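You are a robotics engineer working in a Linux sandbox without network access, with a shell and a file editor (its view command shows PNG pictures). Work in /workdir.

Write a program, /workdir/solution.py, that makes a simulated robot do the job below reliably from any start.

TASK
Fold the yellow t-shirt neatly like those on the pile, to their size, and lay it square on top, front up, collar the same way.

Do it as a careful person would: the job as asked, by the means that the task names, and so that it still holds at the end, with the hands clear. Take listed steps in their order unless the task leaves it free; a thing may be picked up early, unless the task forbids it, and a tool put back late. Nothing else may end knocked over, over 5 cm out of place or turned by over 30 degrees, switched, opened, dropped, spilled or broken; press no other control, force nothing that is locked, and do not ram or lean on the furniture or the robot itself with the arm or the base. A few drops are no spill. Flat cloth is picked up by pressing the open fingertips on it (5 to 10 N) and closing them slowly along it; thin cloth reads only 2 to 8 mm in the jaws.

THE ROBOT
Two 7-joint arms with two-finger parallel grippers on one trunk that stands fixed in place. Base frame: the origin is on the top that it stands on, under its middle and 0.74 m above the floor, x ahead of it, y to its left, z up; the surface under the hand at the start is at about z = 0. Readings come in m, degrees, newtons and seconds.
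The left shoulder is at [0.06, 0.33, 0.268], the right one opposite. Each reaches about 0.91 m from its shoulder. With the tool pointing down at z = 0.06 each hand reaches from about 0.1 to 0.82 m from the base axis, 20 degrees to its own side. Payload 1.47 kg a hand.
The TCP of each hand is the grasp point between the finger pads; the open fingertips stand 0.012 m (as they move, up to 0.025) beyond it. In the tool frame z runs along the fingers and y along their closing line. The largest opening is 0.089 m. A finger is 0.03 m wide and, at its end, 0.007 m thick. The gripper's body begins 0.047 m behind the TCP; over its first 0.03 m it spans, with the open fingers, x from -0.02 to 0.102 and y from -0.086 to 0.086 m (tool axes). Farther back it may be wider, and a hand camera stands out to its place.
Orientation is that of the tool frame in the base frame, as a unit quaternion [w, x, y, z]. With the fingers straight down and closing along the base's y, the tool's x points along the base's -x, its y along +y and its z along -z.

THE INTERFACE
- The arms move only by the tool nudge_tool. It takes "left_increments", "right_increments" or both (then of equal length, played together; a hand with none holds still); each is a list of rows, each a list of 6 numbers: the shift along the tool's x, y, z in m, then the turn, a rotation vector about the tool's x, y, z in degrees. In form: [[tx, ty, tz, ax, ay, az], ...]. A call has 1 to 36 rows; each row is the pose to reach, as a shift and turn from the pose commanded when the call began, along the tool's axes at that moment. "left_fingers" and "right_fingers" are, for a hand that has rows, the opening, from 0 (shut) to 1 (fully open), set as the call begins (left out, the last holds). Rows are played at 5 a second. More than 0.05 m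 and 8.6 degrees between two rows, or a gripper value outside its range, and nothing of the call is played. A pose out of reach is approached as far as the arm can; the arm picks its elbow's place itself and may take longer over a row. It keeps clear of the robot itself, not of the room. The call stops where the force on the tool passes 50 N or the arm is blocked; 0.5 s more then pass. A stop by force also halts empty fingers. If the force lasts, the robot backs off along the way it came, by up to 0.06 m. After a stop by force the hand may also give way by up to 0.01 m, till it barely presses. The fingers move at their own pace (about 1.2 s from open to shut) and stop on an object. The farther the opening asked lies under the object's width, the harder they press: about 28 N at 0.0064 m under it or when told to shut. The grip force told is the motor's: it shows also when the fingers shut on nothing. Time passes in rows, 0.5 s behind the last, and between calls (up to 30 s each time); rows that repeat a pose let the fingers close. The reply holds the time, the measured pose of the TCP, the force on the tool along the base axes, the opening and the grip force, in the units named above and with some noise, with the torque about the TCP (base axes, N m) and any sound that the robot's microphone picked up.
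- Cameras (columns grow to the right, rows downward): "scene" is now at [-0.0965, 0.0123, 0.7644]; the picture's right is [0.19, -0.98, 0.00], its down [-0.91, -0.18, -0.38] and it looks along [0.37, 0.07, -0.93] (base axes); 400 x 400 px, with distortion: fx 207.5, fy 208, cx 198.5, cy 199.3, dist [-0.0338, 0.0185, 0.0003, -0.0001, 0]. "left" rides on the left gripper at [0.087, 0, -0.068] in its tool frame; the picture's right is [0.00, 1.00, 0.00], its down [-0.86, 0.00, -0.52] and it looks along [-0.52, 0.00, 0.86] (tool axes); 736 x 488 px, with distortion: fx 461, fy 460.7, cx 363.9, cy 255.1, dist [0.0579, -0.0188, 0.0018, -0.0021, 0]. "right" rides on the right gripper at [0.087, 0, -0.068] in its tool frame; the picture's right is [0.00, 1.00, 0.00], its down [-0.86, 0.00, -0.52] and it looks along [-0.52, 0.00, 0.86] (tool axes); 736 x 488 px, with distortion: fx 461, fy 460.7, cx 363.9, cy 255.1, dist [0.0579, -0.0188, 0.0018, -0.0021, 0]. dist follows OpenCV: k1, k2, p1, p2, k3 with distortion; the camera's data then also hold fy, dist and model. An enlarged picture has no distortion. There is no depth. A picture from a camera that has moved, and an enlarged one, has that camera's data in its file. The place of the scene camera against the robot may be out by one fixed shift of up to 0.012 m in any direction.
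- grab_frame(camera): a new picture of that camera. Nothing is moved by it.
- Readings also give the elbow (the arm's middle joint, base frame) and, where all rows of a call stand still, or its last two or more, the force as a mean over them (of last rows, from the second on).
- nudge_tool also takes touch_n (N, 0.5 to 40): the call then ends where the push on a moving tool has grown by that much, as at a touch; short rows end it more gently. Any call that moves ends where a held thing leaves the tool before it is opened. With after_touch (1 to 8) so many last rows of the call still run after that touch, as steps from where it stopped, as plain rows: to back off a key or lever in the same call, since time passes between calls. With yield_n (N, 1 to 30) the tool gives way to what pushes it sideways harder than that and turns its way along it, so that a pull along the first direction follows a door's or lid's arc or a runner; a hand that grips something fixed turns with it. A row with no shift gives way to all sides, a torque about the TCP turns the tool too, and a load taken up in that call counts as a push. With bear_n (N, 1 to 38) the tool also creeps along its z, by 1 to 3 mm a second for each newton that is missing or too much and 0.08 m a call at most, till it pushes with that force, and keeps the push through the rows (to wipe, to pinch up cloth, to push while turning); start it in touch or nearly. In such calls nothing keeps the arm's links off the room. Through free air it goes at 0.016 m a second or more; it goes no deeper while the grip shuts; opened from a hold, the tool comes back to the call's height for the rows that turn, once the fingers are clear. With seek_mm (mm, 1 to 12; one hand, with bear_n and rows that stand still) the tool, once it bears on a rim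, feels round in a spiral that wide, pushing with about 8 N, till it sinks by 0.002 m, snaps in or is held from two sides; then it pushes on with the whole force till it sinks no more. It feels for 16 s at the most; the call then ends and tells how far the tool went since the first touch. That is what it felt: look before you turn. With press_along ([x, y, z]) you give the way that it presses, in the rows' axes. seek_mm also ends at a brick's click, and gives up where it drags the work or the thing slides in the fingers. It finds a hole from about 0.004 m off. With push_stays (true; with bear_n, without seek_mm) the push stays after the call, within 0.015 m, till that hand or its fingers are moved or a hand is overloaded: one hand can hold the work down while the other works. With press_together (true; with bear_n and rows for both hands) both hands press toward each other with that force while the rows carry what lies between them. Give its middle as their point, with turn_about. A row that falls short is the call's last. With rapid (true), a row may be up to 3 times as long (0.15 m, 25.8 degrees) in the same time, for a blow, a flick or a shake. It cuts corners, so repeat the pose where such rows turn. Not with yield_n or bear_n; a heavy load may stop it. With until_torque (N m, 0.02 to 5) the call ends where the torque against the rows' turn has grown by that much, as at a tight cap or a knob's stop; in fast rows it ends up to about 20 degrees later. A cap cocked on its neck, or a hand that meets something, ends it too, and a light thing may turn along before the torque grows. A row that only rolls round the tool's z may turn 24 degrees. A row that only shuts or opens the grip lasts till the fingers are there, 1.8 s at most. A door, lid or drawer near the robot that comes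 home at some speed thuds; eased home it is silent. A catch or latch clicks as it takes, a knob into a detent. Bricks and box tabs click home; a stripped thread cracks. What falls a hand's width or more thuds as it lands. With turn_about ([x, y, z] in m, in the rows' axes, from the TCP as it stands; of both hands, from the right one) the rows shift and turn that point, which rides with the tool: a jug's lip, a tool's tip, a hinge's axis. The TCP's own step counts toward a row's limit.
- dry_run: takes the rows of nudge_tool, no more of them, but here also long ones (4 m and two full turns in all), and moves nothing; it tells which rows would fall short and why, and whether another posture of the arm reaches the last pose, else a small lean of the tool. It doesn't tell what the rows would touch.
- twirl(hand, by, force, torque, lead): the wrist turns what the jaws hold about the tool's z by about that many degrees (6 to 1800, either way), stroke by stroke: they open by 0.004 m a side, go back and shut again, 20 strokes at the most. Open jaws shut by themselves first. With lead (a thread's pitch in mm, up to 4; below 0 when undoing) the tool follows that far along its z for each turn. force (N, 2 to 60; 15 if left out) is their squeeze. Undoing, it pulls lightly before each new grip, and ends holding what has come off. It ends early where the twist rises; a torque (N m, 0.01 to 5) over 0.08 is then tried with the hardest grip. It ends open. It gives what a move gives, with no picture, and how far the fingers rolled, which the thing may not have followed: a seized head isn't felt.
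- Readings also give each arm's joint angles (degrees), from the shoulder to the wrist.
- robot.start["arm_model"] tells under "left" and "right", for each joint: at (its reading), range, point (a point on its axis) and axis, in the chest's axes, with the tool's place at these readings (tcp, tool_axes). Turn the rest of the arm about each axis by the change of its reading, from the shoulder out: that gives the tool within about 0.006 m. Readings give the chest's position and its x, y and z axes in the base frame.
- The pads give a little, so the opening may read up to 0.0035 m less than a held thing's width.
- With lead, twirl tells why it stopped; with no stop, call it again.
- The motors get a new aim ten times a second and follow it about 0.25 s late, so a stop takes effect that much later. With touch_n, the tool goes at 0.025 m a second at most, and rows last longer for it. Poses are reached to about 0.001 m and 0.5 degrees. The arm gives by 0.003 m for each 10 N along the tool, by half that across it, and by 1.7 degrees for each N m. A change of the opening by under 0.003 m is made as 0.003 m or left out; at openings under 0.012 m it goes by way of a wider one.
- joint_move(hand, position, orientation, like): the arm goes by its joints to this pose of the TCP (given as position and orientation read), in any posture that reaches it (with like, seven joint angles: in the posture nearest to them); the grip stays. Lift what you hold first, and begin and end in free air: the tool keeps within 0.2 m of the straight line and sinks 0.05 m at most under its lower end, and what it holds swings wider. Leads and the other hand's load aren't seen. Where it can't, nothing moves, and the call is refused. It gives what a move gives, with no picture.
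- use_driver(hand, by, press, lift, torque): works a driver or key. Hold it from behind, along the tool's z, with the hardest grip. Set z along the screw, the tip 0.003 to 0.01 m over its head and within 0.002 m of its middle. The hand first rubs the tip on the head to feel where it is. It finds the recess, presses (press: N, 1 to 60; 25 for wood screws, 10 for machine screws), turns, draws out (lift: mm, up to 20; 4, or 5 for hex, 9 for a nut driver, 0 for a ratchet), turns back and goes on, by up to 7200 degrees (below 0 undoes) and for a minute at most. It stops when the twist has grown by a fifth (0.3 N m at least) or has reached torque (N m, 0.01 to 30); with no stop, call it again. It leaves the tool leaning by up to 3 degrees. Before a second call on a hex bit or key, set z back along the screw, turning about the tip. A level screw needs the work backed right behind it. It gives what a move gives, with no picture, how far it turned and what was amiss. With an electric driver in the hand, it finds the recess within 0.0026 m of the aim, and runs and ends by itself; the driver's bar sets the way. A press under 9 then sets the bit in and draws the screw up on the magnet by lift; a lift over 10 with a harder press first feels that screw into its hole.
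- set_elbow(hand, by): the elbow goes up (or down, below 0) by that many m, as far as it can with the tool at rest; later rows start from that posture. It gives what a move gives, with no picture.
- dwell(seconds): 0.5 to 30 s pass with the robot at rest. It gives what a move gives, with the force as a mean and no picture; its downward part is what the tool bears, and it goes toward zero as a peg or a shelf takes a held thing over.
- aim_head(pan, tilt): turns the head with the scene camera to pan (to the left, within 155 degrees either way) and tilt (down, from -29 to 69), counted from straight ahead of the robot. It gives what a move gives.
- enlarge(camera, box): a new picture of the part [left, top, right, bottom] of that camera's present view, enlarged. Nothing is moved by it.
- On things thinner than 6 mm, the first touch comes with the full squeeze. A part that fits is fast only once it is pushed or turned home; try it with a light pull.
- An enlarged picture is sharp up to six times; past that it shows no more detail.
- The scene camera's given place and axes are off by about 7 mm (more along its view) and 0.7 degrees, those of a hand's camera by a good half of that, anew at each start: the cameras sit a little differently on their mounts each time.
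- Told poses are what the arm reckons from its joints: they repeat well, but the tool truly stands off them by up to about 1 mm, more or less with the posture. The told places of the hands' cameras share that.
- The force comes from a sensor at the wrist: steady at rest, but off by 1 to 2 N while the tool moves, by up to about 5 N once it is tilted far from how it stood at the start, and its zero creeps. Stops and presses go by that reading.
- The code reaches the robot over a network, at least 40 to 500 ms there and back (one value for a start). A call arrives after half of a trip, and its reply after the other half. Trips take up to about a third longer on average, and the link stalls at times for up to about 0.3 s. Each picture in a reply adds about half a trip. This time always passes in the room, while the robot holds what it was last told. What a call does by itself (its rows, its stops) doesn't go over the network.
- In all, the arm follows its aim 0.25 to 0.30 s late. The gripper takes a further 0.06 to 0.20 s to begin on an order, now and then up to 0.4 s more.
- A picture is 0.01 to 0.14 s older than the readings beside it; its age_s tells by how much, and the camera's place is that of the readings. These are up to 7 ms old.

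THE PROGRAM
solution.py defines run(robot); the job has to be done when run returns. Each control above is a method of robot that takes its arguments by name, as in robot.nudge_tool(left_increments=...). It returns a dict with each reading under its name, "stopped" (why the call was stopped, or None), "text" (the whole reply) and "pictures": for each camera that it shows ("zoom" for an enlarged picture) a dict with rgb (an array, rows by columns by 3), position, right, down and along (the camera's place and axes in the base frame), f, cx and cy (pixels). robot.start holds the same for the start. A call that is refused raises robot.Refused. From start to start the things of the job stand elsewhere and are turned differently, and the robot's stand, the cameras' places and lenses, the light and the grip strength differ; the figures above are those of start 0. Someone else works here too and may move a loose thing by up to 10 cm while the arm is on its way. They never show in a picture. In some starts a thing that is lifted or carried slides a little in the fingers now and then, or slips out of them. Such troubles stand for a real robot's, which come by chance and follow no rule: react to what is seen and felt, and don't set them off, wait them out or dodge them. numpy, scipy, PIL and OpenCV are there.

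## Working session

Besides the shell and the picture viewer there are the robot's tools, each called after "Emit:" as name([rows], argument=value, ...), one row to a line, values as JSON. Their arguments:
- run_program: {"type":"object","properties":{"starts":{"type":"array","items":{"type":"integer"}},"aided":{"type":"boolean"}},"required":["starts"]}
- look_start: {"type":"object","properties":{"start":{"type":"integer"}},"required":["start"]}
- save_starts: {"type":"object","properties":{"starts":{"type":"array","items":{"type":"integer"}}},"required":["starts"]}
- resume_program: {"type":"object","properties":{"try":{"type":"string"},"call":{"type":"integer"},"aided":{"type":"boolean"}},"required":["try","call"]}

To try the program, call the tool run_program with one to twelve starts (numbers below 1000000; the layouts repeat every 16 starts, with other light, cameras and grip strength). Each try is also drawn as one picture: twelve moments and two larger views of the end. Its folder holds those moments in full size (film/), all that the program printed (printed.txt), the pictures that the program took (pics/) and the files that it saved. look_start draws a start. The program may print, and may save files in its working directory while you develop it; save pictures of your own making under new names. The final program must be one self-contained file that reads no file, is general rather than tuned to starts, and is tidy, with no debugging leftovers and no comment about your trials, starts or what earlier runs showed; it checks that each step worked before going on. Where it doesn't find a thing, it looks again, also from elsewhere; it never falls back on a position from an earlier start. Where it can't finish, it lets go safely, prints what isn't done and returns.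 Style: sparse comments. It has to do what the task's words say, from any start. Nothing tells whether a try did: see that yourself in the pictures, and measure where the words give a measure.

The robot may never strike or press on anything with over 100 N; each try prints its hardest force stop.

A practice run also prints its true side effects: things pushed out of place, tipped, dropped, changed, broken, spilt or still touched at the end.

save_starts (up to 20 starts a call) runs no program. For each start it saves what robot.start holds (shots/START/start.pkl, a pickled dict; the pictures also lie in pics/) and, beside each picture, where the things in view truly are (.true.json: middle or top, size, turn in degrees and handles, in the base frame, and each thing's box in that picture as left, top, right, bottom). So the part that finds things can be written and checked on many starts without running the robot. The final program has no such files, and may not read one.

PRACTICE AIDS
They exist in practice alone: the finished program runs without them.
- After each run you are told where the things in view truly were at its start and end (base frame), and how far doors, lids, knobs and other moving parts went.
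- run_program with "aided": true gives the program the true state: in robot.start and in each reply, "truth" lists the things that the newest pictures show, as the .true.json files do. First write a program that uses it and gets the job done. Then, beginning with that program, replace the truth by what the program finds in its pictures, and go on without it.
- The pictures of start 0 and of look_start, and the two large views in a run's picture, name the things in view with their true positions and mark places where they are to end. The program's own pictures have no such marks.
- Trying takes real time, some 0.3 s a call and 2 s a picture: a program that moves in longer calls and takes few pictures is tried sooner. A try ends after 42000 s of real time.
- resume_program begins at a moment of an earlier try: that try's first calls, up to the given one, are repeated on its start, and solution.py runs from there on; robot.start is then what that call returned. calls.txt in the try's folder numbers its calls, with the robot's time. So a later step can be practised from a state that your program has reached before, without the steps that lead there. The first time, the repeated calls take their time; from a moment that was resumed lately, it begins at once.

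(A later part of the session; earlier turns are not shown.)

```bash
cd /workdir; cat dev/p2.py dev/p3.py
```

```text
def project(camera, points):
    turn = np.array([camera["right"], camera["down"], camera["along"]])
    x, y, z = np.moveaxis((points - np.asarray(camera["position"])) @ turn.T, -1, 0)
    x, y = x / np.maximum(z, 1e-3), y / np.maximum(z, 1e-3)
    if camera.get("dist") is not None:
        k1, k2, p1, p2, k3 = camera["dist"]
        r2 = np.minimum(x * x + y * y, 3.0)
        scale = 1 + k1 * r2 + k2 * r2 ** 2 + k3 * r2 ** 3
        x, y = (x * scale + 2 * p1 * x * y + p2 * (r2 + 2 * x * x),
                y * scale + p1 * (r2 + 2 * y * y) + 2 * p2 * x * y)
    return np.stack([camera["f"] * x + camera["cx"], camera.get("fy", camera["f"]) * y + camera["cy"]], -1)


def corrected(camera, fix):
    turn = Rotation.from_rotvec(fix[3:])
    return {**camera, "position": camera["position"] + fix[:3],
            **{name: turn.apply(camera[name]) for name in ("right", "down", "along")}}


def sample(picture, points):
    uv = project(picture, points).astype(np.float32)
    return cv2.remap(picture["rgb"], uv[..., 0], uv[..., 1], cv2.INTER_LINEAR)


def tint(rgb):
    """Logarithms of red over green, blue over green, and green."""
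    log = np.log(cv2.GaussianBlur(rgb.astype(np.float32), (0, 0), 0.7) + 4)
    return np.stack([log[..., 0] - log[..., 1], log[..., 2] - log[..., 1], log[..., 1]], -1)


def disc(radius):
    return cv2.getStructuringElement(cv2.MORPH_ELLIPSE, (2 * radius + 1,) * 2)


def opened(mask, radius):
    return cv2.morphologyEx(mask.astype(np.uint8), cv2.MORPH_OPEN, disc(radius)) > 0


def closed(mask, radius):
    return cv2.morphologyEx(mask.astype(np.uint8), cv2.MORPH_CLOSE, disc(radius)) > 0


def largest(mask):
    labels, count = ndimage.label(mask)
    return labels == 1 + np.argmax(np.bincount(labels.ravel())[1:]) if count else mask


class Grid:
    """A square raster on the table: rows run along x, columns along y."""

    def __init__(self, centre, half, cell):
        self.cell = cell
        self.origin = np.asarray(centre, float) - half
        self.size = int(round(2 * half / cell))
        self.xy = self.origin + cell * np.moveaxis(np.indices((self.size,) * 2), 0, -1)

    def draw(self, polygon):
        mask = np.zeros((self.size,) * 2, np.uint8)
        corners = np.round((polygon - self.origin)[:, ::-1] / self.cell * 16).astype(np.int32)
        return cv2.fillPoly(mask, [corners], 1, shift=4) > 0

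    def outline(self, mask):
        contours, _ = cv2.findContours(mask.astype(np.uint8), cv2.RETR_EXTERNAL, cv2.CHAIN_APPROX_NONE)
        return self.origin + self.cell * max(contours, key=len)[:, 0, ::-1]

    def read(self, values, points):
        index = np.moveaxis((points - self.origin) / self.cell, -1, 0)
        return ndimage.map_coordinates(values, index, order=1, mode="nearest")


def find_table(picture):
    """The table top's corners and its tint."""
    grid = Grid((0.25, 0.0), 1.0, 0.005)
    colour = tint(sample(picture, joined(grid.xy, 0)))
    wood = np.median(colour[np.all(abs(grid.xy - (0.32, 0)) < (0.2, 0.3), -1)], 0)
    smooth = cv2.GaussianBlur(colour, (0, 0), 1.0)
    edge = np.sqrt(sum(np.sum(g ** 2, -1) for g in np.gradient(smooth, axis=(0, 1))))
    top = largest(opened(np.all(abs(colour - wood) < (0.08, 0.1, 0.45), -1) & (edge < 0.025), 3))
    centre, size, turn = cv2.minAreaRect(grid.xy[top].astype(np.float32))
    return cv2.boxPoints((centre, (size[0] + 0.015, size[1] + 0.015), turn)).astype(float), wood


def find_tips(picture, pose):
    """Where an edge of the shut fingertips is, where the picture shows it, and how well it matches."""
    across, along = np.meshgrid(0.0005 * np.arange(-120, 121), 0.0005 * np.arange(-150, 91))
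    points = pose[:3] + joined([-0.007], across, along) @ axes(pose)
    light = sample(picture, points).max(-1).astype(np.float32)
    dark = -np.clip(light / max(np.percentile(light, 70), 1), 0.35, 0.7)
    y, z = across[90:166, 80:161], along[90:166, 80:161]
    shape = (abs(y) < 0.006) & (z < 0) | (abs(y) < 0.013) & (z < -0.0125)
    score = cv2.matchTemplate(dark.astype(np.float32), shape.astype(np.float32), cv2.TM_CCOEFF_NORMED)
    row, column = np.unravel_index(np.argmax(score), score.shape)
    return points[150, 120], points[row + 60, column + 40], score.max()


def camera_fix(sightings):
    """The shift and turn of the scene camera that explain where the fingertips were seen."""
    def errors(fix):
        misses = [(project(corrected(picture, fix), true) - project(picture, seen)) / picture["f"] / 0.0015
                  for picture, true, seen in sightings]
        return np.concatenate([*misses, fix[:3] / 0.008, fix[3:] / 0.012])
    return optimize.least_squares(errors, np.zeros(6), x_scale=0.01, loss="soft_l1").x


PILE_TOP = 0.042
# Half of the flat shirt's outline: across from its middle line, and down from its neck.
HALF_SHIRT = np.array([(0.054, 0), (0.13, 0.04), (0.225, 0.1), (0.19, 0.175), (0.155, 0.17), (0.155, 0.435)])
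SHIRT = np.vstack([HALF_SHIRT, HALF_SHIRT[::-1] * (-1, 1)])
STRIP = np.array([(0.054, 0), (0.09, 0.02), (0.09, 0.435), (-0.09, 0.435), (-0.09, 0.02), (-0.054, 0)])
SQUARE = np.array([(1, 1), (1, -1), (-1, -1), (-1, 1)])


class Frame:
    """Places on a shirt: across to the left of its collar's direction, and down from its neck."""

    def __init__(self, neck, heading):
        self.neck, self.heading = np.asarray(neck, float), heading
        self.up = unit(heading)
        self.across = left_of(self.up)

    def at(self, across, down):
        return self.neck + np.asarray(across)[..., None] * self.across - np.asarray(down)[..., None] * self.up

    def local(self, points):
        return dot(points - self.neck, self.across), dot(self.neck - points, self.up)


class Pile(Frame):
    def __init__(self, neck, heading, width, length):
        super().__init__(neck, heading)
        self.width, self.length = width, length
        self.corners = self.at(SQUARE[:, 0] * width / 2, (1 + SQUARE[:, 1]) * length / 2)


class Cloth:
    """The yellow shirt as seen from above."""

    def __init__(self, grid, mask, colour):
        self.grid, self.mask, self.colour = grid, mask, colour
        self.points = grid.xy[mask]
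        self.outline = grid.outline(mask)
        self.centre = self.points.mean(0)
        self.area = len(self.points) * grid.cell ** 2
        self.distance = grid.cell * (ndimage.distance_transform_edt(~mask) - ndimage.distance_transform_edt(mask))

    def inward(self, point, reach=0.03):
        way = self.points[norm(self.points - point) < reach].mean(0) - point
        return way / norm(way)

    def farthest(self, way):
        return self.outline[np.argmax(self.outline @ way)]

    def gaps(self, points):
        """How far the points lie outside the outline; negative inside."""
        return self.grid.read(self.distance, points)

    def fit(self, guess, shape):
        """The frame near the guess in which the shape lies best on the outline."""
        rim = np.concatenate(np.linspace(shape, np.roll(shape, -1, 0), 6, endpoint=False)).T
        x = [*guess.neck, guess.heading]
        for scale in (0.02, 0.005):
            x = optimize.least_squares(lambda x: self.gaps(Frame(x[:2], x[2]).at(*rim)), x, loss="cauchy", f_scale=scale,
                                       x_scale=(0.01, 0.01, 3)).x
        return Frame(x[:2], x[2])

    def ends(self):
        rim = self.outline[::2]
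        return rim[list(np.unravel_index(np.argmax(norm(rim[:, None] - rim)), (len(rim),) * 2))]


def yellow(colour):
    return (colour[..., 1] < -0.28) & (colour[..., 0] > -0.1)


def blue(colour):
    return (colour[..., 1] > 0.35) & (colour[..., 0] < -0.25) & (colour[..., 1] + 0.35 * colour[..., 0] > 0.2)


def red(colour):
    return colour[..., 0] > 0.4


def white(colour):
    return (colour[..., 1] > 0.1) & (colour[..., 2] > 0.05) & (colour[..., 0] > -0.22)


class Eyes:
    """Finds the table, the pile and the shirt with the scene camera."""

    def __init__(self, arms):
        self.arms = arms
        self.fix = np.zeros(6)
        self.scene = self.wood = None

    def look(self):
        self.scene = corrected(self.arms.call("grab_frame", camera="scene")["pictures"]["scene"], self.fix)

    def zoom(self, points):
        uv = project(self.scene, points)
        limit = np.array(self.scene["rgb"].shape[1::-1]) - 1
        half = np.clip(np.ptp(uv, axis=0).max() / 2, 33, limit.min() / 2)
        middle = np.clip((uv.min(0) + uv.max(0)) / 2, half, limit - half)
        box = [int(v) for v in (*(middle - half), *(middle + half))]
        return corrected(self.arms.call("enlarge", camera="scene", box=box)["pictures"]["zoom"], self.fix)

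    def colours(self, picture, grid, z):
        return tint(sample(picture, joined(grid.xy, z))) - self.wood

    def close_up(self, test, z):
        """A fine raster round the largest patch on the table that passes the test, and its colours."""
        coarse = Grid(self.arms.table.mean(0), 0.8, 0.005)
        patch = largest(opened(test(self.colours(self.scene, coarse, z)) & coarse.draw(self.arms.table), 1))
        if patch.sum() * coarse.cell ** 2 < 0.008:
            raise Trouble(f"the {test.__name__} shirt is not in sight")
        low, high = coarse.xy[patch].min(0) - 0.04, coarse.xy[patch].max(0) + 0.04
        grid = Grid((low + high) / 2, max(high - low) / 2, 0.0015)
        hull = coarse.outline(cv2.dilate(patch.astype(np.uint8), disc(8)))
        return grid, self.colours(self.zoom(joined(hull, z)), grid, z)

    def pile(self):
        grid, colour = self.close_up(blue, PILE_TOP - 0.006)
        top = ndimage.binary_fill_holes(largest(opened(blue(colour), 2)))
        inner = cv2.erode(top.astype(np.uint8), disc(10)) > 0
        sails, hull = opened(white(colour) & inner, 1), opened(red(colour) & inner, 1)
        if not (sails.any() and hull.any()):
            raise Trouble("the front of the pile's top shirt is hidden")
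        rough = angle(grid.xy[sails].mean(0) - grid.xy[hull].mean(0))
        rim = grid.outline(top)

        def box(heading):
            across, down = Frame((0, 0), heading).local(rim)
            return np.percentile(across, [4, 96]), np.percentile(down, [0.5, 96])

        heading = min(rough + np.arange(-15, 15, 0.5), key=lambda h: np.prod(np.ptp(box(h), axis=1)))
        across, down = box(heading)
        return Pile(Frame((0, 0), heading).at(across.mean(), down[0]), wrap(heading), np.ptp(across), np.ptp(down))

    def cloth(self, z=0.004):
        grid, colour = self.close_up(yellow, z)
        mask = opened(yellow(colour) & grid.draw(self.arms.table), 1)
        return Cloth(grid, ndimage.binary_fill_holes(largest(closed(mask, 3))), colour)

    def carved(self, cloth, hand):
        """Takes away what the hand's camera shows to be bare table, so that raised folds do not widen the outline."""
        rgb = sample(self.arms.call("grab_frame", camera=hand)["pictures"][hand], joined(cloth.grid.xy, 0.004))
        colour, lit = tint(rgb), rgb.max(-1) > 50
        if (lit & ~cloth.mask).sum() < 1000:
            return cloth
        colour -= np.median(colour[lit & ~cloth.mask], 0)
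        bare = lit & np.all(abs(colour - (0, 0, -0.25)) < (0.12, 0.2, 0.5), -1)
        bare = cv2.erode(largest(opened(bare, 2)).astype(np.uint8), disc(2)) > 0
        return Cloth(cloth.grid, largest(opened(cloth.mask & ~bare, 2)), cloth.colour)


# A line is [x, y, z of the middle between the fingertips, turn, width].
# At a turn of 0 the left hand is straight to the left of the right one.

def line_between(left, right, z):
    return joined((left + right) / 2, z, wrap(angle(left - right) - 90), norm(left - right))


def tips_of(line):
    half = line[..., 4:] / 2 * unit(line[..., 3] + 90)
    return {hand: joined(line[..., :2] + SIDE[hand] * half, line[..., 2]) for hand in HANDS}


def lines_along(frame, facing, width, path):
    """Lines across the frame at each (down, z). With a facing of 1, the left hand is on the frame's left."""
    return [joined(frame.at(0, down), z, wrap(frame.heading + 90 * (facing - 1)), width) for down, z in path]


def within_twist(hand, tips, heading):
    way = azimuth(hand, tips)
    return way + np.clip(heading - way, -MAX_TWIST, MAX_TWIST)


def cramp(hand, tips):
    """How much too near the robot the fingertips are for the elbow to stay in front."""
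    own, other, post = (norm(tips[..., :2] - at) for at in (BASE[hand], BASE[hand] * (1, -1), 0))
    return (0.02 * over(own - 0.6) + 0.25 * over(0.31 - own) + over(0.27 - own)
            + 0.1 * over(0.32 - other) + over(0.26 - other) + 0.1 * over(0.22 - post))


def grips(table, lines, skew=0):
    """The four ways to pinch at the first line with the jaws closing across it, and what each costs on all lines.

    A way is each hand's heading against the line's turn; its camera points outward or inward.
    """
    offsets, cost = {}, 0
    for k, line in enumerate(lines):
        line, poses, down = line[..., None, :], {}, k in (0, len(lines) - 1)
        for (hand, tips), flips in zip(tips_of(line).items(), ([0, 0, 180, 180], [0, 180, 0, 180])):
            if k == 0:
                way = azimuth(hand, tips) - line[..., 3]
                offsets[hand] = way + wrap(90 + skew + np.array(flips) - way)
            heading = offsets[hand] + line[..., 3]
            pose = poses[hand] = upright(hand, tips, within_twist(hand, tips, heading))
            uneven = abs(dot(pose[..., 4:], left_of(unit(heading))))
            cost = cost + cramp(hand, tips) + 1e-4 * norm(pose[..., 4:]) + 5e-5 * over(abs(heading - azimuth(hand, tips)) - 130)
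            cost = cost + (3e-4 + 1.5e-3 * down) * abs(pose[..., 3] - heading) + 1e-3 * down * uneven
        cost = cost + faults(table, poses).sum(-1) * (1 if down else 0.5) + 2e-4 * over(abs(line[..., 3]) - 60) + 3e-3 * over(abs(line[..., 3]) - 90)
    return offsets, cost


def crowding(table, pile, points):
    """How far cloth at these points would come too near the table's edge, the pile or the robot."""
    posts = np.array([BASE["left"], BASE["right"], (0.02, 0)])
    room = np.min([inside(table, points), -inside(pile.corners, points) - 0.01, points[..., 0] - 0.04,
                   norm(points[..., None, :] - posts).min(-1) - 0.07], (0, -1))
    return 2 * over(0.012 - room) + 0.15 * over(0.05 - room)


def placements(table, pile, footprint):
    """Frames in which the footprint (across, down) fits on the table, and their crowding."""
    rim = np.concatenate(np.linspace(footprint, np.roll(footprint, -1, 0), 3, endpoint=False))
    points = np.concatenate([rim, (rim[::3] + footprint.mean(0)) / 2, [footprint.mean(0)]])
    x, y, heading = np.mgrid[0.06:0.8:0.02, -0.6:0.61:0.02, -180:180:10].reshape(3, -1)
    keep = inside(table, joined(x[:, None], y)) > 0
    neck, heading = joined(x[:, None], y)[keep], heading[keep]
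    cost = crowding(table, pile, Frame(neck[:, None], heading[:, None]).at(*points.T))
    best = np.argsort(cost)[:max(np.sum(cost < 0.02), 1000)]
    return Frame(neck[best], heading[best]), cost[best]


def either_order(table, a, b):
    """The cost of pinching at two points, with the better choice of hands."""
    return np.minimum(*(grips(table, [line_between(*ends, 0)])[1].min(-1) for ends in ((a, b), (b, a))))


class Plan:
    """Which hand pinches where and how it is turned, and the frame in which the hands then lay the cloth.

    The frame's neck is where the hands end, and its heading is the way they travel.
    """

    def __init__(self, cost, line, offsets, frame, facing):
        self.cost, self.line, self.offsets, self.frame, self.facing = cost, line, offsets, frame, facing


def plan_lay(table, spots, lead, path, frames, costs, sequel=None, width=None, skew=0):
    """The best plan to lift the cloth at two spots and lay it in one of the frames.

    The side of the spots to which lead points goes ahead. The sequel gives each frame's cost for the next step.
    """
    plans = []
    for ends in (spots, spots[::-1]):
        line = line_between(*ends, 0)
        facing = np.sign(dot(lead, unit(line[3])))
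        keep = np.flatnonzero(abs(wrap(frames.heading + 90 * (facing - 1))) <= 110)
        if abs(line[3]) > 120 or not len(keep):
            continue
        keep = keep[np.argsort(costs[keep], kind="stable")[:4000]]
        lines = lines_along(Frame(frames.neck[keep], frames.heading[keep]), facing, width or line[4], path)
        offsets, cost = grips(table, [line, (line + lines[0]) / 2, *lines], skew)
        cost = cost + (costs[keep] + 0.01 * norm(lines[0][:, :2] - line[:2]) + 3e-5 * abs(lines[0][:, 3] - line[3]))[:, None]
        short = np.argsort(cost.min(-1))[:1000]
        keep, cost = keep[short], cost[short]
        if sequel:
            cost = cost + sequel(Frame(frames.neck[keep], frames.heading[keep]))[:, None]
        best, way = np.unravel_index(np.argmin(cost), cost.shape)
        frame = Frame(frames.neck[keep[best]], frames.heading[keep[best]])
        plans.append(Plan(cost[best, way], line, {hand: offsets[hand][way] for hand in HANDS}, frame, facing))
    if not plans:
        raise Trouble("the hands cannot lay the cloth from there")
    return min(plans, key=lambda plan: plan.cost)
```

```bash
cd /workdir; cat dev/p4.py dev/dbg.py dev/e7.py
```

```text
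class Worker:
    """The steps of the job."""

    def __init__(self, robot):
        table, wood = find_table(robot.start["pictures"]["scene"])
        self.arms = Arms(robot, table)
        self.eyes = Eyes(self.arms)
        self.eyes.wood = wood
        self.pile = None
        self.held = {}

    @property
    def table(self):
        return self.arms.table

    def go(self, goals, **options):
        self.check_arrival(goals, self.arms.move(goals, **options))

    def check_arrival(self, goals, stopped):
        miss = max(norm(self.arms.pose(hand)[:3] - way[-1][:3]) for hand, way in goals.items())
        if miss > 0.02:
            raise Trouble(f"a hand fell short by {miss:.2f} m: {stopped}")

    def travel(self, poses):
        """Moves the empty hands one after the other, first the one that has room."""
        def blocked(hand):
            return faults(self.table, {name: poses[name] if name == hand else self.arms.pose(name) for name in HANDS})[-1]

        for hand in sorted(poses, key=blocked):
            if norm((self.arms.pose(hand) - poses[hand]) * (1, 1, 1, 1e-3, 1e-3, 1e-3)) > 0.005:
                self.check_arrival({hand: [poses[hand]]}, self.arms.travel(hand, poses[hand]))

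    def park(self, opening=None):
        """Takes the hands up and out of the camera's way."""
        lifted, parked = {}, {}
        for hand in HANDS:
            ways = -SIDE[hand] * np.arange(0, 60, 5)
            spots = BASE[hand] + 0.34 * unit(ways)
            best = np.argmax(np.minimum(inside(self.table, spots), 0.15))
            pose = self.arms.pose(hand)
            pose[2] = max(pose[2], 0.15)
            lifted[hand] = [pose]
            parked[hand] = joined(spots[best], 0.33, np.clip(pose[3], ways[best] - 90, ways[best] + 90), 0, 0)
        self.arms.move(lifted, opening=opening)
        self.travel(parked)

    def look(self):
        self.eyes.look()
        self.pile = self.eyes.pile()
        return self.eyes.cloth()

    def set_up(self):
        """Finds the table, and the scene camera's true place from where it sees the fingertips."""
        self.arms.call("aim_head", pan=0, tilt=60)
        self.park(opening=0)
        self.eyes.look()
        eye, middle, sightings = self.eyes.scene["position"][:2], self.table.mean(0), []
        for x, y in ((0.46, 0.28), (0.24, 0.13), (0.42, 0.12)):
            goals = {}
            for hand in HANDS:
                spots = np.linspace((x, SIDE[hand] * y), middle, 20)
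                spot = spots[np.argmax(np.minimum(inside(self.table, spots), 0.16))]
                goals[hand] = [joined(spot, 0.14, angle(spot - eye), *(-25 * unit(angle(spot - eye))))]
            self.arms.move(goals)
            for hand in HANDS:
                pose = self.arms.pose(hand)
                picture = self.eyes.zoom(pose[None, :3])
                *points, match = find_tips(picture, pose)
                if match > 0.85:
                    sightings.append((picture, *points))
            if len(sightings) >= 4:
                break
        self.eyes.fix = camera_fix(sightings)
        self.park(opening=OPEN)
        self.eyes.look()
        self.arms.table, self.eyes.wood = find_table(self.eyes.scene)

    def look_behind(self, cloth):
        """Looks back at the cloth from its far side with a hand's camera."""
        way = angle(cloth.centre - self.eyes.scene["position"][:2])
        views = [(hand, upright(hand, joined(cloth.centre + 0.12 * unit(way + turn), 0.27), way + turn), turn)
                 for hand in HANDS for turn in (0, -30, 30)]
        hand, pose, _ = min(views, key=lambda v: faults(self.table, {v[0]: v[1]}).sum() + 1e-4 * abs(v[2])
                            + 1e-3 * norm(v[1][4:]) + 0.01 * norm(v[1][:2] - BASE[v[0]]))
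        self.travel({hand: pose})
        return self.eyes.carved(cloth, hand)

    def press_and_shut(self, hands, force):
        arms = self.arms
        for _ in range(4):
            arms.stay(hands, 3, bear_n=force)
            if min(arms.force(hand)[2] for hand in hands) > 0.6 * force:
                break
        for _ in range(3):
            arms.stay(hands, 1, 0, bear_n=force)
            if min(map(arms.squeeze, hands)) > 12:
                break

    def pinch(self, plan, z, opening, least, force=6, bends=(0, 0), retry=(0, 0)):
        """Presses the open fingertips on the cloth and shuts them, again where they hold less than the least."""
        arms = self.arms
        ways = {hand: joined(tips[:2], z + np.linspace(0.11, 0, 4), plan.offsets[hand] + plan.line[3] + bend, 0, 0)
                for (hand, tips), bend in zip(tips_of(plan.line).items(), bends)}
        ways = eased(self.table, ways, {}, True)
        low = {hand: way[-1] for hand, way in ways.items()}
        self.travel({hand: way[0] for hand, way in ways.items()})
        self.go({hand: [low[hand]] for hand in HANDS}, opening=opening, level=True, step=0.02)
        self.press_and_shut(HANDS, force)
        thin = [hand for hand in HANDS if arms.width(hand) < least]
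        if thin:
            arms.stay(thin, 1, opening + 0.01, bear_n=2)
            arms.move({hand: [low[hand] + (0, 0, 0.01, 0, 0, 0), low[hand] + (*retry, 0, 0, 0, 0)] for hand in thin}, step=0.02)
            self.press_and_shut(thin, force + 3)
        self.held = {hand: arms.pose(hand)[3] - self.line()[3] for hand in HANDS}
        self.check_hold()

    def line(self):
        left, right = (self.arms.pose(hand) for hand in HANDS)
        return line_between(left[:2], right[:2], (left[2] + right[2]) / 2)

    def check_hold(self):
        if any(self.arms.width(hand) < 0.001 for hand in self.held):
            raise Trouble("the cloth is not in the fingers")

    def carry(self, lines, leans=None, **options):
        """Takes the held cloth through the lines. The hands turn with them."""
        leans = np.zeros((len(lines), 2)) if leans is None else leans
        keys = np.vstack([joined(self.line(), 0, 0), np.hstack([lines, leans])])
        keys = np.concatenate([np.linspace(a, b, 2 + int(abs(b[3] - a[3]) / 6.4))[1:] for a, b in zip(keys, keys[1:])])
        goals = {hand: list(joined(tips, within_twist(hand, tips, self.held[hand] + keys[:, 3]), *keys[:, 5:].T))
                 for hand, tips in tips_of(keys[:, :5]).items()}
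        if "touch_n" in options:
            self.arms.move(goals, **options)
        else:
            self.go(goals, **options)
        self.check_hold()

    def lift(self, toward, high, line):
        """Peels the held cloth off the table toward a point, and takes it to the line at that height."""
        now = self.line()
        way = toward - now[:2]
        self.carry([joined(now[:2] + 0.5 * way, 0.5 * high, *now[3:]), joined(toward, high, *now[3:]),
                    joined(line[:2], high, *line[3:])], step=0.035)

    def let_go(self, away=(0, 0, 0), opening=0.05):
        hands, self.held = list(self.held), {}
        self.arms.stay(hands, 1, opening)
        if np.any(away):
            self.arms.move({hand: [self.arms.pose(hand) + (*away, 0, 0, 0)] for hand in hands}, step=0.012)
        self.park()

    def hanging(self, tag):
        pass


import time, json, pickle, traceback
_LOG = open("log.txt", "w"); _T0 = time.time(); CALLS = []; DATA = {"looks": [], "calls": CALLS}
np.set_printoptions(precision=3, suppress=True, linewidth=200)
def log(*a):
    print(*a, file=_LOG, flush=True)
def show(arms, tag):
    s = arms.state
    log("%s t=%.1f real=%.0f %s" % (tag, s["time_s"], time.time() - _T0, (s["stopped"] or "")[:130]))
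    for h in HANDS:
        p = arms.pose(h)
        log("   %s %.3f %.3f %.3f h%.0f l(%.0f,%.0f) F%s w%.4f g%.0f q%s sw%.2f ex%.2f" % (h[0], *p, s[h + "_force"], s[h + "_width"], s[h + "_grip_force"], [int(q) for q in s[h + "_joint angles"]], arms.swivel(h), s[h + "_elbow"][0]))
def truth(state):
    return {t["name"].replace("folded ", "").split()[0]: t for t in state.get("truth", [])}
STARTS = {(257,192):0,(288,33):1,(373,3):2,(288,-124):3,(245,-19):4,(357,56):5,(294,-147):6,(196,-92):7,(304,-205):8,(211,-178):9,(281,13):10,(306,-14):11,(267,-53):12,(208,156):13,(288,-153):14,(291,259):15}
def which(state):
    c = truth(state)["yellow"]["centre"]
    return min(STARTS.items(), key=lambda kv: abs(kv[0][0] - c[0] * 1000) + abs(kv[0][1] - c[1] * 1000))[1]
_call, _play = Arms.call, Arms.play
def call(self, name, **args):
    reply = _call(self, name, **args)
    self.n = getattr(self, "n", 0) + 1
    if "truth" in reply and reply["truth"]: self.truth = truth(reply)
    if "left_position" in reply: CALLS.append((name, args, {k: v for k, v in reply.items() if k not in ("pictures", "truth")}))
    if name in ("set_elbow", "joint_move"): show(self, "#%d %s %s" % (self.n, name, args["hand"]))
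    if name == "nudge_tool":
        show(self, "#%d %s rows=%d" % (self.n, {k: round(v, 2) for k, v in args.items() if not k.endswith("increments")}, len(args.get("left_increments") or args.get("right_increments"))))
    return reply
def play(self, paths, opening=None, **options):
    count = len(next(iter(paths.values())))
    f = faults(self.table, {h: paths[h] if h in paths else np.tile(self.pose(h), (count, 1)) for h in HANDS}).max(0)
    if f.max() > 0.004: log("   FAULTS", f)
    out = _play(self, paths, opening, **options)
    for h, p in paths.items():
        e = self.pose(h) - p[-1]
        if "touch_n" not in options and (norm(e[:3]) > 0.005 or norm(e[3:]) > 3): log("   SHORT", h, e, " | ".join(x for x in self.state.get("text", "").split("\n") if not x.startswith(("left_", "right_", "time", "chest", "head", "truth")))[:400])
    return out
Arms.call, Arms.play = call, play
def keep(w, tag, picture=None, cloth=None, **more):
    Y = getattr(w.arms, "truth", {}).get("yellow")
    log("==", tag, "call", w.arms.n, Y, more)
    DATA["looks"].append(dict(tag=tag, picture=picture, truth=getattr(w.arms, "truth", None), fix=w.eyes.fix, wood=w.eyes.wood, table=w.table, scene=w.eyes.scene, outline=None if cloth is None else cloth.outline, **more))
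    pickle.dump(DATA, open("data.pkl", "wb"))
_zoom = Eyes.zoom
def zoom(self, points):
    self.last = _zoom(self, points)
    return self.last
Eyes.zoom = zoom
def snap(w, tag="hang"):
    P = np.array([w.arms.pose(h)[:3] for h in HANDS]); m = P.mean(0)
    pts = np.vstack([joined(m[:2] + 0.2 * SQUARE, 0), P + (0, 0, 0.03)])
    keep(w, tag, w.eyes.zoom(pts))


#      hem: closing, opening | sides: opening, tilt, deep | pile: opening, tilt
VAR = {0: ("perp", .04, .04, 0, 0, .05, 0), 13: ("along", .04, .05, 30, 1, .06, 20), 15: ("perp", .05, .035, 30, 0, .045, 20),
       1: ("perp", .04, .04, 30, 0, .05, 40), 2: ("along", .04, .04, 0, 1, .06, 40), 3: ("along", .03, .05, 30, 0, .05, 25),
       4: ("perp", .05, .05, 0, 0, .06, 0), 5: ("along", .05, .03, 30, 1, .045, 40), 6: ("perp", .035, .04, 30, 1, .055, 25),
       7: ("along", .04, .04, 15, 0, .05, 25), 8: ("perp", .04, .045, 30, 0, .055, 40), 9: ("along", .04, .035, 0, 0, .04, 25),
       10: ("perp", .04, .04, 30, 0, .05, 25), 11: ("along", .04, .04, 30, 0, .05, 25), 12: ("perp", .04, .04, 30, 0, .05, 25), 14: ("along", .04, .035, 0, 0, .04, 25)}
HALF, FOLD, LENGTH = 0.09, 0.226, 0.435

def see(w, tag, frame=None, shape=None):
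    if GHOST and frame is not None:
        g = Grid(frame.at(0, 0.2), 0.4, 0.0015)
        return Cloth(g, g.draw(frame.at(*shape.T)), None)
    cloth = w.look()
    keep(w, tag, w.eyes.last, cloth, pile=(w.pile.neck, w.pile.heading, w.pile.width, w.pile.length), frame=None if frame is None else (frame.neck, frame.heading))
    return cloth

def told(tag, plan):
    log("PLAN", tag, "cost %.3f" % plan.cost, plan.line, {h: int(o) for h, o in plan.offsets.items()}, plan.frame.neck, plan.frame.heading, plan.facing)
    return plan

def edge(cloth, start, way, reach=0.3):
    points = start + np.arange(0, reach, 0.001)[:, None] * way
    return points[np.argmax(cloth.gaps(points) > 0)]

def pile_path(gather):
    hang = FOLD - gather / 2
    return [(hang + 0.01, PILE_TOP + hang + 0.01), (hang - 0.04, PILE_TOP + hang - 0.025), (0.03, PILE_TOP + 0.038), (0, PILE_TOP + 0.018)]

def job(w, n):
    hemdir, o2, o3, tilt3, deep, o4, tilt4 = VAR[n]
    w.set_up()
    T = w.table
    cloth = see(w, "start")
    cloth = w.look_behind(cloth)
    # cuffs
    ends = cloth.ends()
    inward = np.array([cloth.inward(e) for e in ends])
    spots = ends + 0.015 * inward
    path = [(0.27, 0.32), (0.05, 0.1), (0, 0.02)]
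    frames, costs = placements(T, w.pile, np.array([(0.21, -0.02), (0.16, 0.23), (-0.16, 0.23), (-0.21, -0.02)]))
    plan = told("cuffs", plan_lay(T, spots, w.pile.up, path[::2], frames, costs, lambda f: either_order(T, f.at(0.125, 0.18), f.at(-0.125, 0.18)), width=0.42))
    tips = tips_of(plan.line)
    bends = [np.clip(wrap(angle(inward[np.argmin(norm(spots - tips[h][:2]))]) - plan.line[3] - 90, 180), -25, 25) for h in HANDS]
    w.pinch(plan, 0.012, 0.03, 0.0025, bends=bends)
    G = plan.frame
    w.held = plan.offsets
    w.lift(plan.line[:2], 0.36, lines_along(G, plan.facing, plan.line[4], [(0.22, 0)])[0])
    w.carry(lines_along(G, plan.facing, 0.5, [(0.22, 0.36)]), touch_n=2.5)
    snap(w, "hang cuffs")
    w.carry(lines_along(G, plan.facing, w.line()[4] - 0.01, path), step=0.035)
    w.let_go()
    cloth = see(w, "cuffs laid", G, np.array([(.21, -.02), (.15, .22), (-.15, .22), (-.21, -.02)]))
    # hem
    corners = np.array([cloth.farthest(-G.up + s * 0.7 * G.across) for s in (1, -1)])
    H = Frame(corners.mean(0), angle(corners[0] - corners[1]) - 90)
    half = norm(corners[0] - corners[1]) / 2
    side_in, hem_in = (0.028, 0.012 + o2 / 2 + 0.004) if hemdir == "perp" else (0.012 + o2 / 2, 0.028)
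    spots = np.array([edge(cloth, H.at(s * (half - side_in), -0.08), -H.up) + hem_in * H.up for s in (1, -1)])
    hang = LENGTH - hem_in - (o2 / 2 if hemdir == "perp" else 0.012)
    path = [(hang + 0.05, hang + 0.015), (hang - 0.02, hang - 0.03), (0.04, 0.035), (0, 0.018)]
    frames, costs = placements(T, w.pile, (0, hang) - SHIRT)
    def side_grasp(f):
        return np.minimum(*(either_order(T, f.at(s * HALF, hang - 0.04), f.at(s * HALF, hang - 0.41)) for s in (1, -1)))
    plan = told("hem", plan_lay(T, spots, -H.up, path[::3], frames, costs, side_grasp, skew=0 if hemdir == "perp" else 90))
    w.pinch(plan, 0.012, o2, 0.0032, retry=0.008 * H.up)
    width = w.line()[4] - (0 if hemdir == "perp" else o2 - 0.01)
    lines = lines_along(plan.frame, plan.facing, width, path)
    w.lift(H.at(0, -0.15), hang + 0.06, lines[0])
    w.arms.stay(HANDS, 3)
    snap(w, "hang hem")
    w.carry(lines, step=0.025)
    w.let_go()
    F = Frame(plan.frame.at(0, hang), plan.frame.heading + 180)
    cloth = see(w, "hem laid", F, SHIRT)
    # sides
    E = cloth.fit(F, SHIRT)
    log("fit", E.neck, E.heading)
    panel = 2 * HALF - o3 / 2
    s = [(0.16, panel + 0.16), (0.068, panel + 0.065), (-0.02, panel - 0.005), (0.04, panel - 0.025), (panel - 0.03, 0.04), (panel + 0.01, 0.014)]
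    if deep: s[2:4] = [(-0.045, panel - 0.03), (0.03, panel - 0.035)]
    path = [(s[-1][0] - a, z) for a, z in s]
    frames, costs = placements(T, w.pile, np.array([(0.225, -0.025), (0.225, 0.2), (-0.225, 0.2), (-0.225, -0.025)]))
    plans = []
    for side in (1, -1):
        spots = np.array([edge(cloth, E.at(side * HALF, 0.2), E.up) - 0.025 * E.up, edge(cloth, E.at(side * HALF, 0.2), -E.up) + 0.027 * E.up])
        shift = FOLD - E.local(spots.mean(0))[1]
        def fold_grasp(f):
            ends = [f.at(side * shift, back) for back in (0.0, 0.144)]
            hemward = Frame(w.pile.at(0, FOLD - o4 / 2), w.pile.heading + 180)
            return np.minimum(*(grips(T, [line_between(*ends[::k], 0), *lines_along(hemward, -k * side, 0.144, pile_path(o4)[::3])])[1].min(-1) for k in (1, -1)))
        plans.append((told("side", plan_lay(T, spots, side * E.across, [path[i] for i in (0, 2, 5)], frames, costs, fold_grasp)), side, spots))
    plan, side, spots = min(plans, key=lambda p: p[0].cost)
    w.pinch(plan, 0.012, o3, 0.0032)
    lines = lines_along(plan.frame, plan.facing, w.line()[4] + 0.003, path)
    w.lift(spots.mean(0) - 0.15 * side * E.across, panel + 0.2, lines[0])
    w.arms.stay(HANDS, 3)
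    snap(w, "hang side")
    w.carry(lines[:3], step=0.02)
    snap(w, "hang reversal")
    w.carry(lines[3:], leans=np.outer([0, 0.7, 1], -tilt3 * plan.frame.up), step=0.02)
    w.let_go(away=(*(0.04 * plan.frame.up), 0.006), opening=0.025)
    K = Frame(plan.frame.at(-side * E.local(spots.mean(0))[1], HALF - o3 / 2), plan.frame.heading - 90 * side)
    cloth = see(w, "strip", K, STRIP)
    # pile
    E = cloth.fit(K, STRIP)
    u, v = E.local(cloth.outline)
    E = Frame(E.at(0, v[abs(u) < 0.07].min()), E.heading)
    rims = np.array([edge(cloth, E.at(0, FOLD), s * E.across) for s in (1, -1)])
    log("strip", E.neck, E.heading, "width", norm(rims[0] - rims[1]), "length", v.max() - v.min())
    inset = min(0.022, (norm(rims[0] - rims[1]) - 0.13) / 2)
    spots = rims - np.outer((1, -1), inset * E.across)
    P = w.pile
    path = pile_path(o4)
    plan = told("pile", plan_lay(T, spots, -E.up, path[::3], Frame(P.at(0, FOLD - o4 / 2)[None], np.array([P.heading + 180])), np.zeros(1)))
    w.pinch(plan, 0.016, o4, 0.006, force=8)
    lines = lines_along(plan.frame, plan.facing, w.line()[4], path)
    w.lift(plan.line[:2], PILE_TOP + 0.24, lines[0])
    w.arms.stay(HANDS, 3)
    snap(w, "hang fold")
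    w.carry(lines, leans=np.outer([0, 0, 0.8, 1], -tilt4 * plan.frame.up), step=0.02)
    w.let_go(away=(*(0.045 * plan.frame.up), 0.008), opening=0.032)
    if not GHOST:
        w.eyes.look()
        keep(w, "end", w.eyes.zoom(joined(P.at(0, 0.11) + 0.17 * SQUARE, 0.05)), pile=(P.neck, P.heading, P.width, P.length))

def run(robot):
    n = which(robot.start)
    w = Worker(robot)
    log("layout", n, VAR[n])
    try:
        job(w, n)
        print("done")
    except Exception as e:
        log(traceback.format_exc()); print("failed", e)
        if not GHOST:
            w.held = dict.fromkeys(HANDS); w.let_go(); see(w, "failed")
    finally:
        pickle.dump(DATA, open("data.pkl", "wb"))
```

```bash
cd /workdir; cat dev/rect.py dev/looks.py dev/pinches.py dev/strips.py dev/ghost.py dev/mock.py dev/mockall.sh; ls runs/013_start1; python3 dev/rect.py 013 "0,1,2,13:cuffs laid,hem laid,strip,end"
```

```text
"""rect.py run 'start:tag' ... : top views in the shirt's frame, 5 cm ticks"""
import sys,pickle,cv2,numpy as np
exec(''.join(open('/workdir/dev/'+f).read() for f in ('p1.py','p2.py','p3.py')))
a=sys.argv[1:]; cols=4; S=480; out='/tmp/m.png'
if '-c' in a: i=a.index('-c'); cols=int(a[i+1]); del a[i:i+2]
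if '-w' in a: i=a.index('-w'); S=int(a[i+1]); del a[i:i+2]
if '-o' in a: i=a.index('-o'); out=a[i+1]; del a[i:i+2]
ims=[]
for item in a[1:]:
  ns,tags=item.split(':')
  for n in ns.split(','):
    D=pickle.load(open(f'/workdir/runs/{a[0]}_start{n}/data.pkl','rb'))
    for L in D['looks']:
        if not any(L['tag'].startswith(t) for t in tags.split(',')) or L['picture'] is None: continue
        if L['tag'].startswith('end') or L['tag'].startswith('on pile'):
            F=Frame(*L['pile'][:2]); half=0.17; c=0.11; z=0.06
        elif L.get('frame') is None: continue
        else: F=Frame(*L['frame']); half=0.27; c=0.21; z=0.005
        t=np.linspace(-half,half,S); U,V=np.meshgrid(-t,t+c)
        im=sample(L['picture'],joined(F.at(U,V),z)).copy()
        px=lambda u,v:(int((half-u)/2/half*S),int((v-c+half)/2/half*S))
        for u in np.arange(-0.25,0.26,0.05):
            for v in np.arange(-0.05,0.5,0.05): cv2.circle(im,px(u,v),1,(0,0,255),-1)
        cv2.drawMarker(im,px(0,0),(255,0,0),0,12)
        if z>0.01: cv2.rectangle(im,px(0.0945,-0.005),px(-0.0945,0.224),(255,0,0),1)
        Y=(L['truth'] or {}).get('yellow')
        if Y:
            for p in Y['own_corners']: cv2.circle(im,px(*F.local(np.array(p[:2]))),3,(0,150,0),-1)
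        cv2.putText(im,f"{n} {L['tag']}",(3,14),0,0.5,(255,0,0),1); ims.append(im)
ims+=[0*ims[0]]*(-len(ims)%cols)
cv2.imwrite(out,np.vstack([np.hstack(ims[i:i+cols]) for i in range(0,len(ims),cols)])[...,::-1])
"""looks.py run starts... [-t tags] : montage of the kept pictures, one row a start"""
import sys,pickle,cv2,numpy as np
exec(''.join(open('/workdir/dev/'+f).read() for f in ('p1.py','p2.py')))
a=sys.argv[1:]; tags=None; W=250; out='/tmp/m.png'; cols=None
if '-w' in a: i=a.index('-w'); W=int(a[i+1]); del a[i:i+2]
if '-o' in a: i=a.index('-o'); out=a[i+1]; del a[i:i+2]
if '-c' in a: i=a.index('-c'); cols=int(a[i+1]); del a[i:i+2]
if '-t' in a: i=a.index('-t'); tags=a[i+1].split(','); del a[i:i+2]
rows=[]
for n in a[1:]:
    D=pickle.load(open(f'/workdir/runs/{a[0]}_start{n}/data.pkl','rb')); r=[]
    for L in D['looks']:
        if L['picture'] is None or (tags and not any(L['tag'].startswith(t) for t in tags)) or (not tags and L['tag'] in('start','carved')): continue
        im=cv2.resize(L['picture']['rgb'],(W,W),interpolation=cv2.INTER_AREA if W<400 else cv2.INTER_CUBIC)
        cv2.putText(im,f"{n} {L['tag']}",(3,14),0,0.5,(255,0,0),1); r.append(im)
    rows.append(r)
if cols:
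    f=sum(rows,[]); rows=[f[i:i+cols] for i in range(0,len(f),cols)]
m=max(map(len,rows))
cv2.imwrite(out,np.vstack([np.hstack(r+[np.zeros((W,W,3),np.uint8)]*(m-len(r))) for r in rows])[...,::-1])
import sys,pickle,numpy as np
exec(open('/workdir/dev/p1.py').read())
class R: start=None
for n in sys.argv[2:]:
    D=pickle.load(open(f'/workdir/runs/{sys.argv[1]}_start{n}/data.pkl','rb')); C=D['calls']; a=Arms(R,None); print('start',n)
    for i,(name,args,rep) in enumerate(C):
        if name=='nudge_tool' and 'bear_n' in args and 0 in (args.get('left_fingers'),args.get('right_fingers')):
            s='  t%.0f dt%.1f'%(rep['time_s'],rep['time_s']-C[i-1][2]['time_s'])
            for h in HANDS:
                if h+'_increments' not in args: continue
                a.state=C[i-1][2]; p0=a.pose(h); a.state=rep; p=a.pose(h)
                ws=[]
                for c in C[i:]:
                    if c[1].get(h+'_fingers',0)>0: break
                    ws.append(c[2][h+'_width']*1000)
                s+=' | %s z%.1f>%.1f F%.1f>%.1f lean%.0f w %.1f %.1f %.1f'%(h[0],p0[2]*1000,p[2]*1000,C[i-1][2][h+'_force'][2],rep[h+'_force'][2],norm(p[4:]),ws[0],ws[min(1,len(ws)-1)],ws[-1])
            print(s)
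import sys,pickle,cv2,numpy as np
exec(''.join(open('/workdir/dev/'+f).read() for f in ('p1.py','p2.py','p3.py')))
np.set_printoptions(precision=0,suppress=True,linewidth=200)
class R: start=None
for n in sys.argv[2:]:
    D=pickle.load(open(f'/workdir/runs/{sys.argv[1]}_start{n}/data.pkl','rb'))
    for L in D['looks']:
        if not L['tag'].startswith(('strip','hem laid')) or L['picture'] is None: continue
        K=Frame(*L['frame']); g=Grid(K.at(0,0.21),0.32,0.0015); col=tint(sample(L['picture'],joined(g.xy,0.006)))-L['wood']
        m=g.draw(L['outline']); c=Cloth(g,m,col); inner=cv2.erode(m.astype(np.uint8),disc(3))>0
        r=largest(opened(red(col)&inner,1)); pu,pv=K.local(g.xy[r].mean(0))
        u,v=K.local(c.points); e=[(u[abs(v-x)<0.004].max(),u[abs(v-x)<0.004].min()) if (abs(v-x)<0.004).any() else (0,0) for x in (0.05,0.15,0.226,0.3,0.39)]
        e=np.array(e)*1000
        print(n,L['tag'][:5],'hull u%.0f v%.0f'%(pu*1000,pv*1000),'L',e[:,0],'R',e[:,1],'W',e[:,0]-e[:,1],'top %.0f end %.0f'%(v[abs(u-pu)<.07].min()*1000,np.percentile(v[abs(u-pu)<.05],99.5)*1000))
GHOST = True
_move, _stay = Arms.move, Arms.stay
def gmove(self, goals, opening=None, step=0.045, level=False, **options):
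    if options.pop("touch_n", None):
        a, b = goals["left"][-1], goals["right"][-1]; d = (a - b)[:2] / norm((a - b)[:2]) * 0.04
        a[:2] -= d; b[:2] += d
    for way in goals.values():
        for p in way: p[2] = max(p[2], FLOOR)
    return _move(self, goals, opening, 0.045, level, **options)
Arms.move = gmove
Arms.stay = lambda self, hands, rows, opening=None, **o: None
Arms.force = lambda self, hand: np.array([0, 0, 6])
Arms.width = lambda self, hand: 0.008
Worker.check_hold = lambda self: None
def go(self, goals, **options): self.arms.move(goals, **options)
Worker.go = go
snap = lambda *a: None
import sys,pickle,os
os.chdir('/workdir/dev'); FLOOR=0.0
src=''.join(open(f).read() for f in ('p1.py','p2.py','p3.py','p4.py','dbg.py',sys.argv[1],'ghost.py'))
L=pickle.load(open('layouts.pkl','rb')); os.chdir('/tmp'); exec(compile(src,'sol','exec'))
class Robot:
    class Refused(Exception): pass
    def __init__(s,n):
        s.start=pickle.load(open(f'/workdir/shots/{n}/start.pkl','rb')); s.start.setdefault('stopped',None); s.s=dict(s.start)
        s.start['truth']=[L[n]['Y']]; s.tw={h:SIDE[h]*s.s[h+'_joint angles'][6] for h in HANDS}
    def aim_head(s,**k): return s.s
    def joint_move(s,hand,position,orientation,like):
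        s.s=dict(s.s); s.s[hand+'_position']=position; s.s[hand+'_orientation']=orientation; s.s[hand+'_joint angles']=like; s.s['time_s']+=3.5
        return s.s
    def nudge_tool(s,**k):
        s.s=dict(s.s); a=Arms(s,None); a.state=s.s
        for h in HANDS:
            rows=k.get(h+'_increments')
            if not rows: continue
            assert len(rows)<=36
            p,R=a.frame(h); lp,lR=p,R; head=a.pose(h)[3]
            for r in rows:
                q,Q=p+R.apply(r[:3]),R*Rotation.from_rotvec(r[3:],degrees=True)
                assert norm(q-lp)<=0.05 and np.degrees((lR.inv()*Q).magnitude())<=8.6,(norm(q-lp),np.degrees((lR.inv()*Q).magnitude()))
                lp,lR=q,Q; head+=wrap(angle(Q.apply([1,0,0]))-head)
            x,y,z,w=Q.as_quat(); s.s[h+'_position']=q; s.s[h+'_orientation']=[w,x,y,z]; s.s[h+'_joint angles']=[0]*6+[SIDE[h]*(head-azimuth(h,q))]; n=len(rows)
        s.s['time_s']+=0.2*n+0.7
        return s.s
Arms.swivel=lambda s,h:0.0
for n in map(int,sys.argv[2:]):
    l=L[n]; _LOG=open(f'/tmp/mock{n}.txt','w'); t0=time.time()
    def set_up(w):
        w.arms.table=l['table']; w.park(); w.eyes.scene={'position':np.array([-.083,0,.77])}; w.eyes.last=None
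    def look(w):
        w.pile=Pile(l['pile']+0.111*unit(l['p']),l['p'],0.18,0.222); c=np.array(l['Y']['centre'][:2]); a,b=(np.array(p[:2]) for p in l['Y']['own_corners'][2:])
        e=unit(angle(b-a)+10); g=Grid(c,0.2,0.0015); return Cloth(g,g.draw(np.array([c+.12*e,c+.09*left_of(e),c-.125*e,c-.09*left_of(e)])),None)
    Worker.set_up=set_up; Worker.look=look; Eyes.carved=lambda s,c,h:c
    r=Robot(n); run(r); _LOG.close(); txt=open(f'/tmp/mock{n}.txt').read()
    print(n,'sim %.0f cpu %.0f'%(r.s['time_s'],time.time()-t0)); lines=txt.splitlines()
    for i,x in enumerate(lines):
        if 'PLAN' in x: print('  ',x)
        if 'FAULTS' in x: print('  ',x,lines[i+1][:50])
    if 'Traceback' in txt: print(txt[txt.index('Traceback'):])
cd /workdir/dev; (python3 mock.py $1 0 1 2 3 4 5 6 7 > /tmp/a.txt 2>&1 &  python3 mock.py $1 8 9 10 11 12 13 14 15 > /tmp/b.txt 2>&1; wait); cat /tmp/a.txt /tmp/b.txt | cut -c1-170
calls.txt
data.pkl
film
film.png
log.txt
pics
printed.txt
solution.py
```

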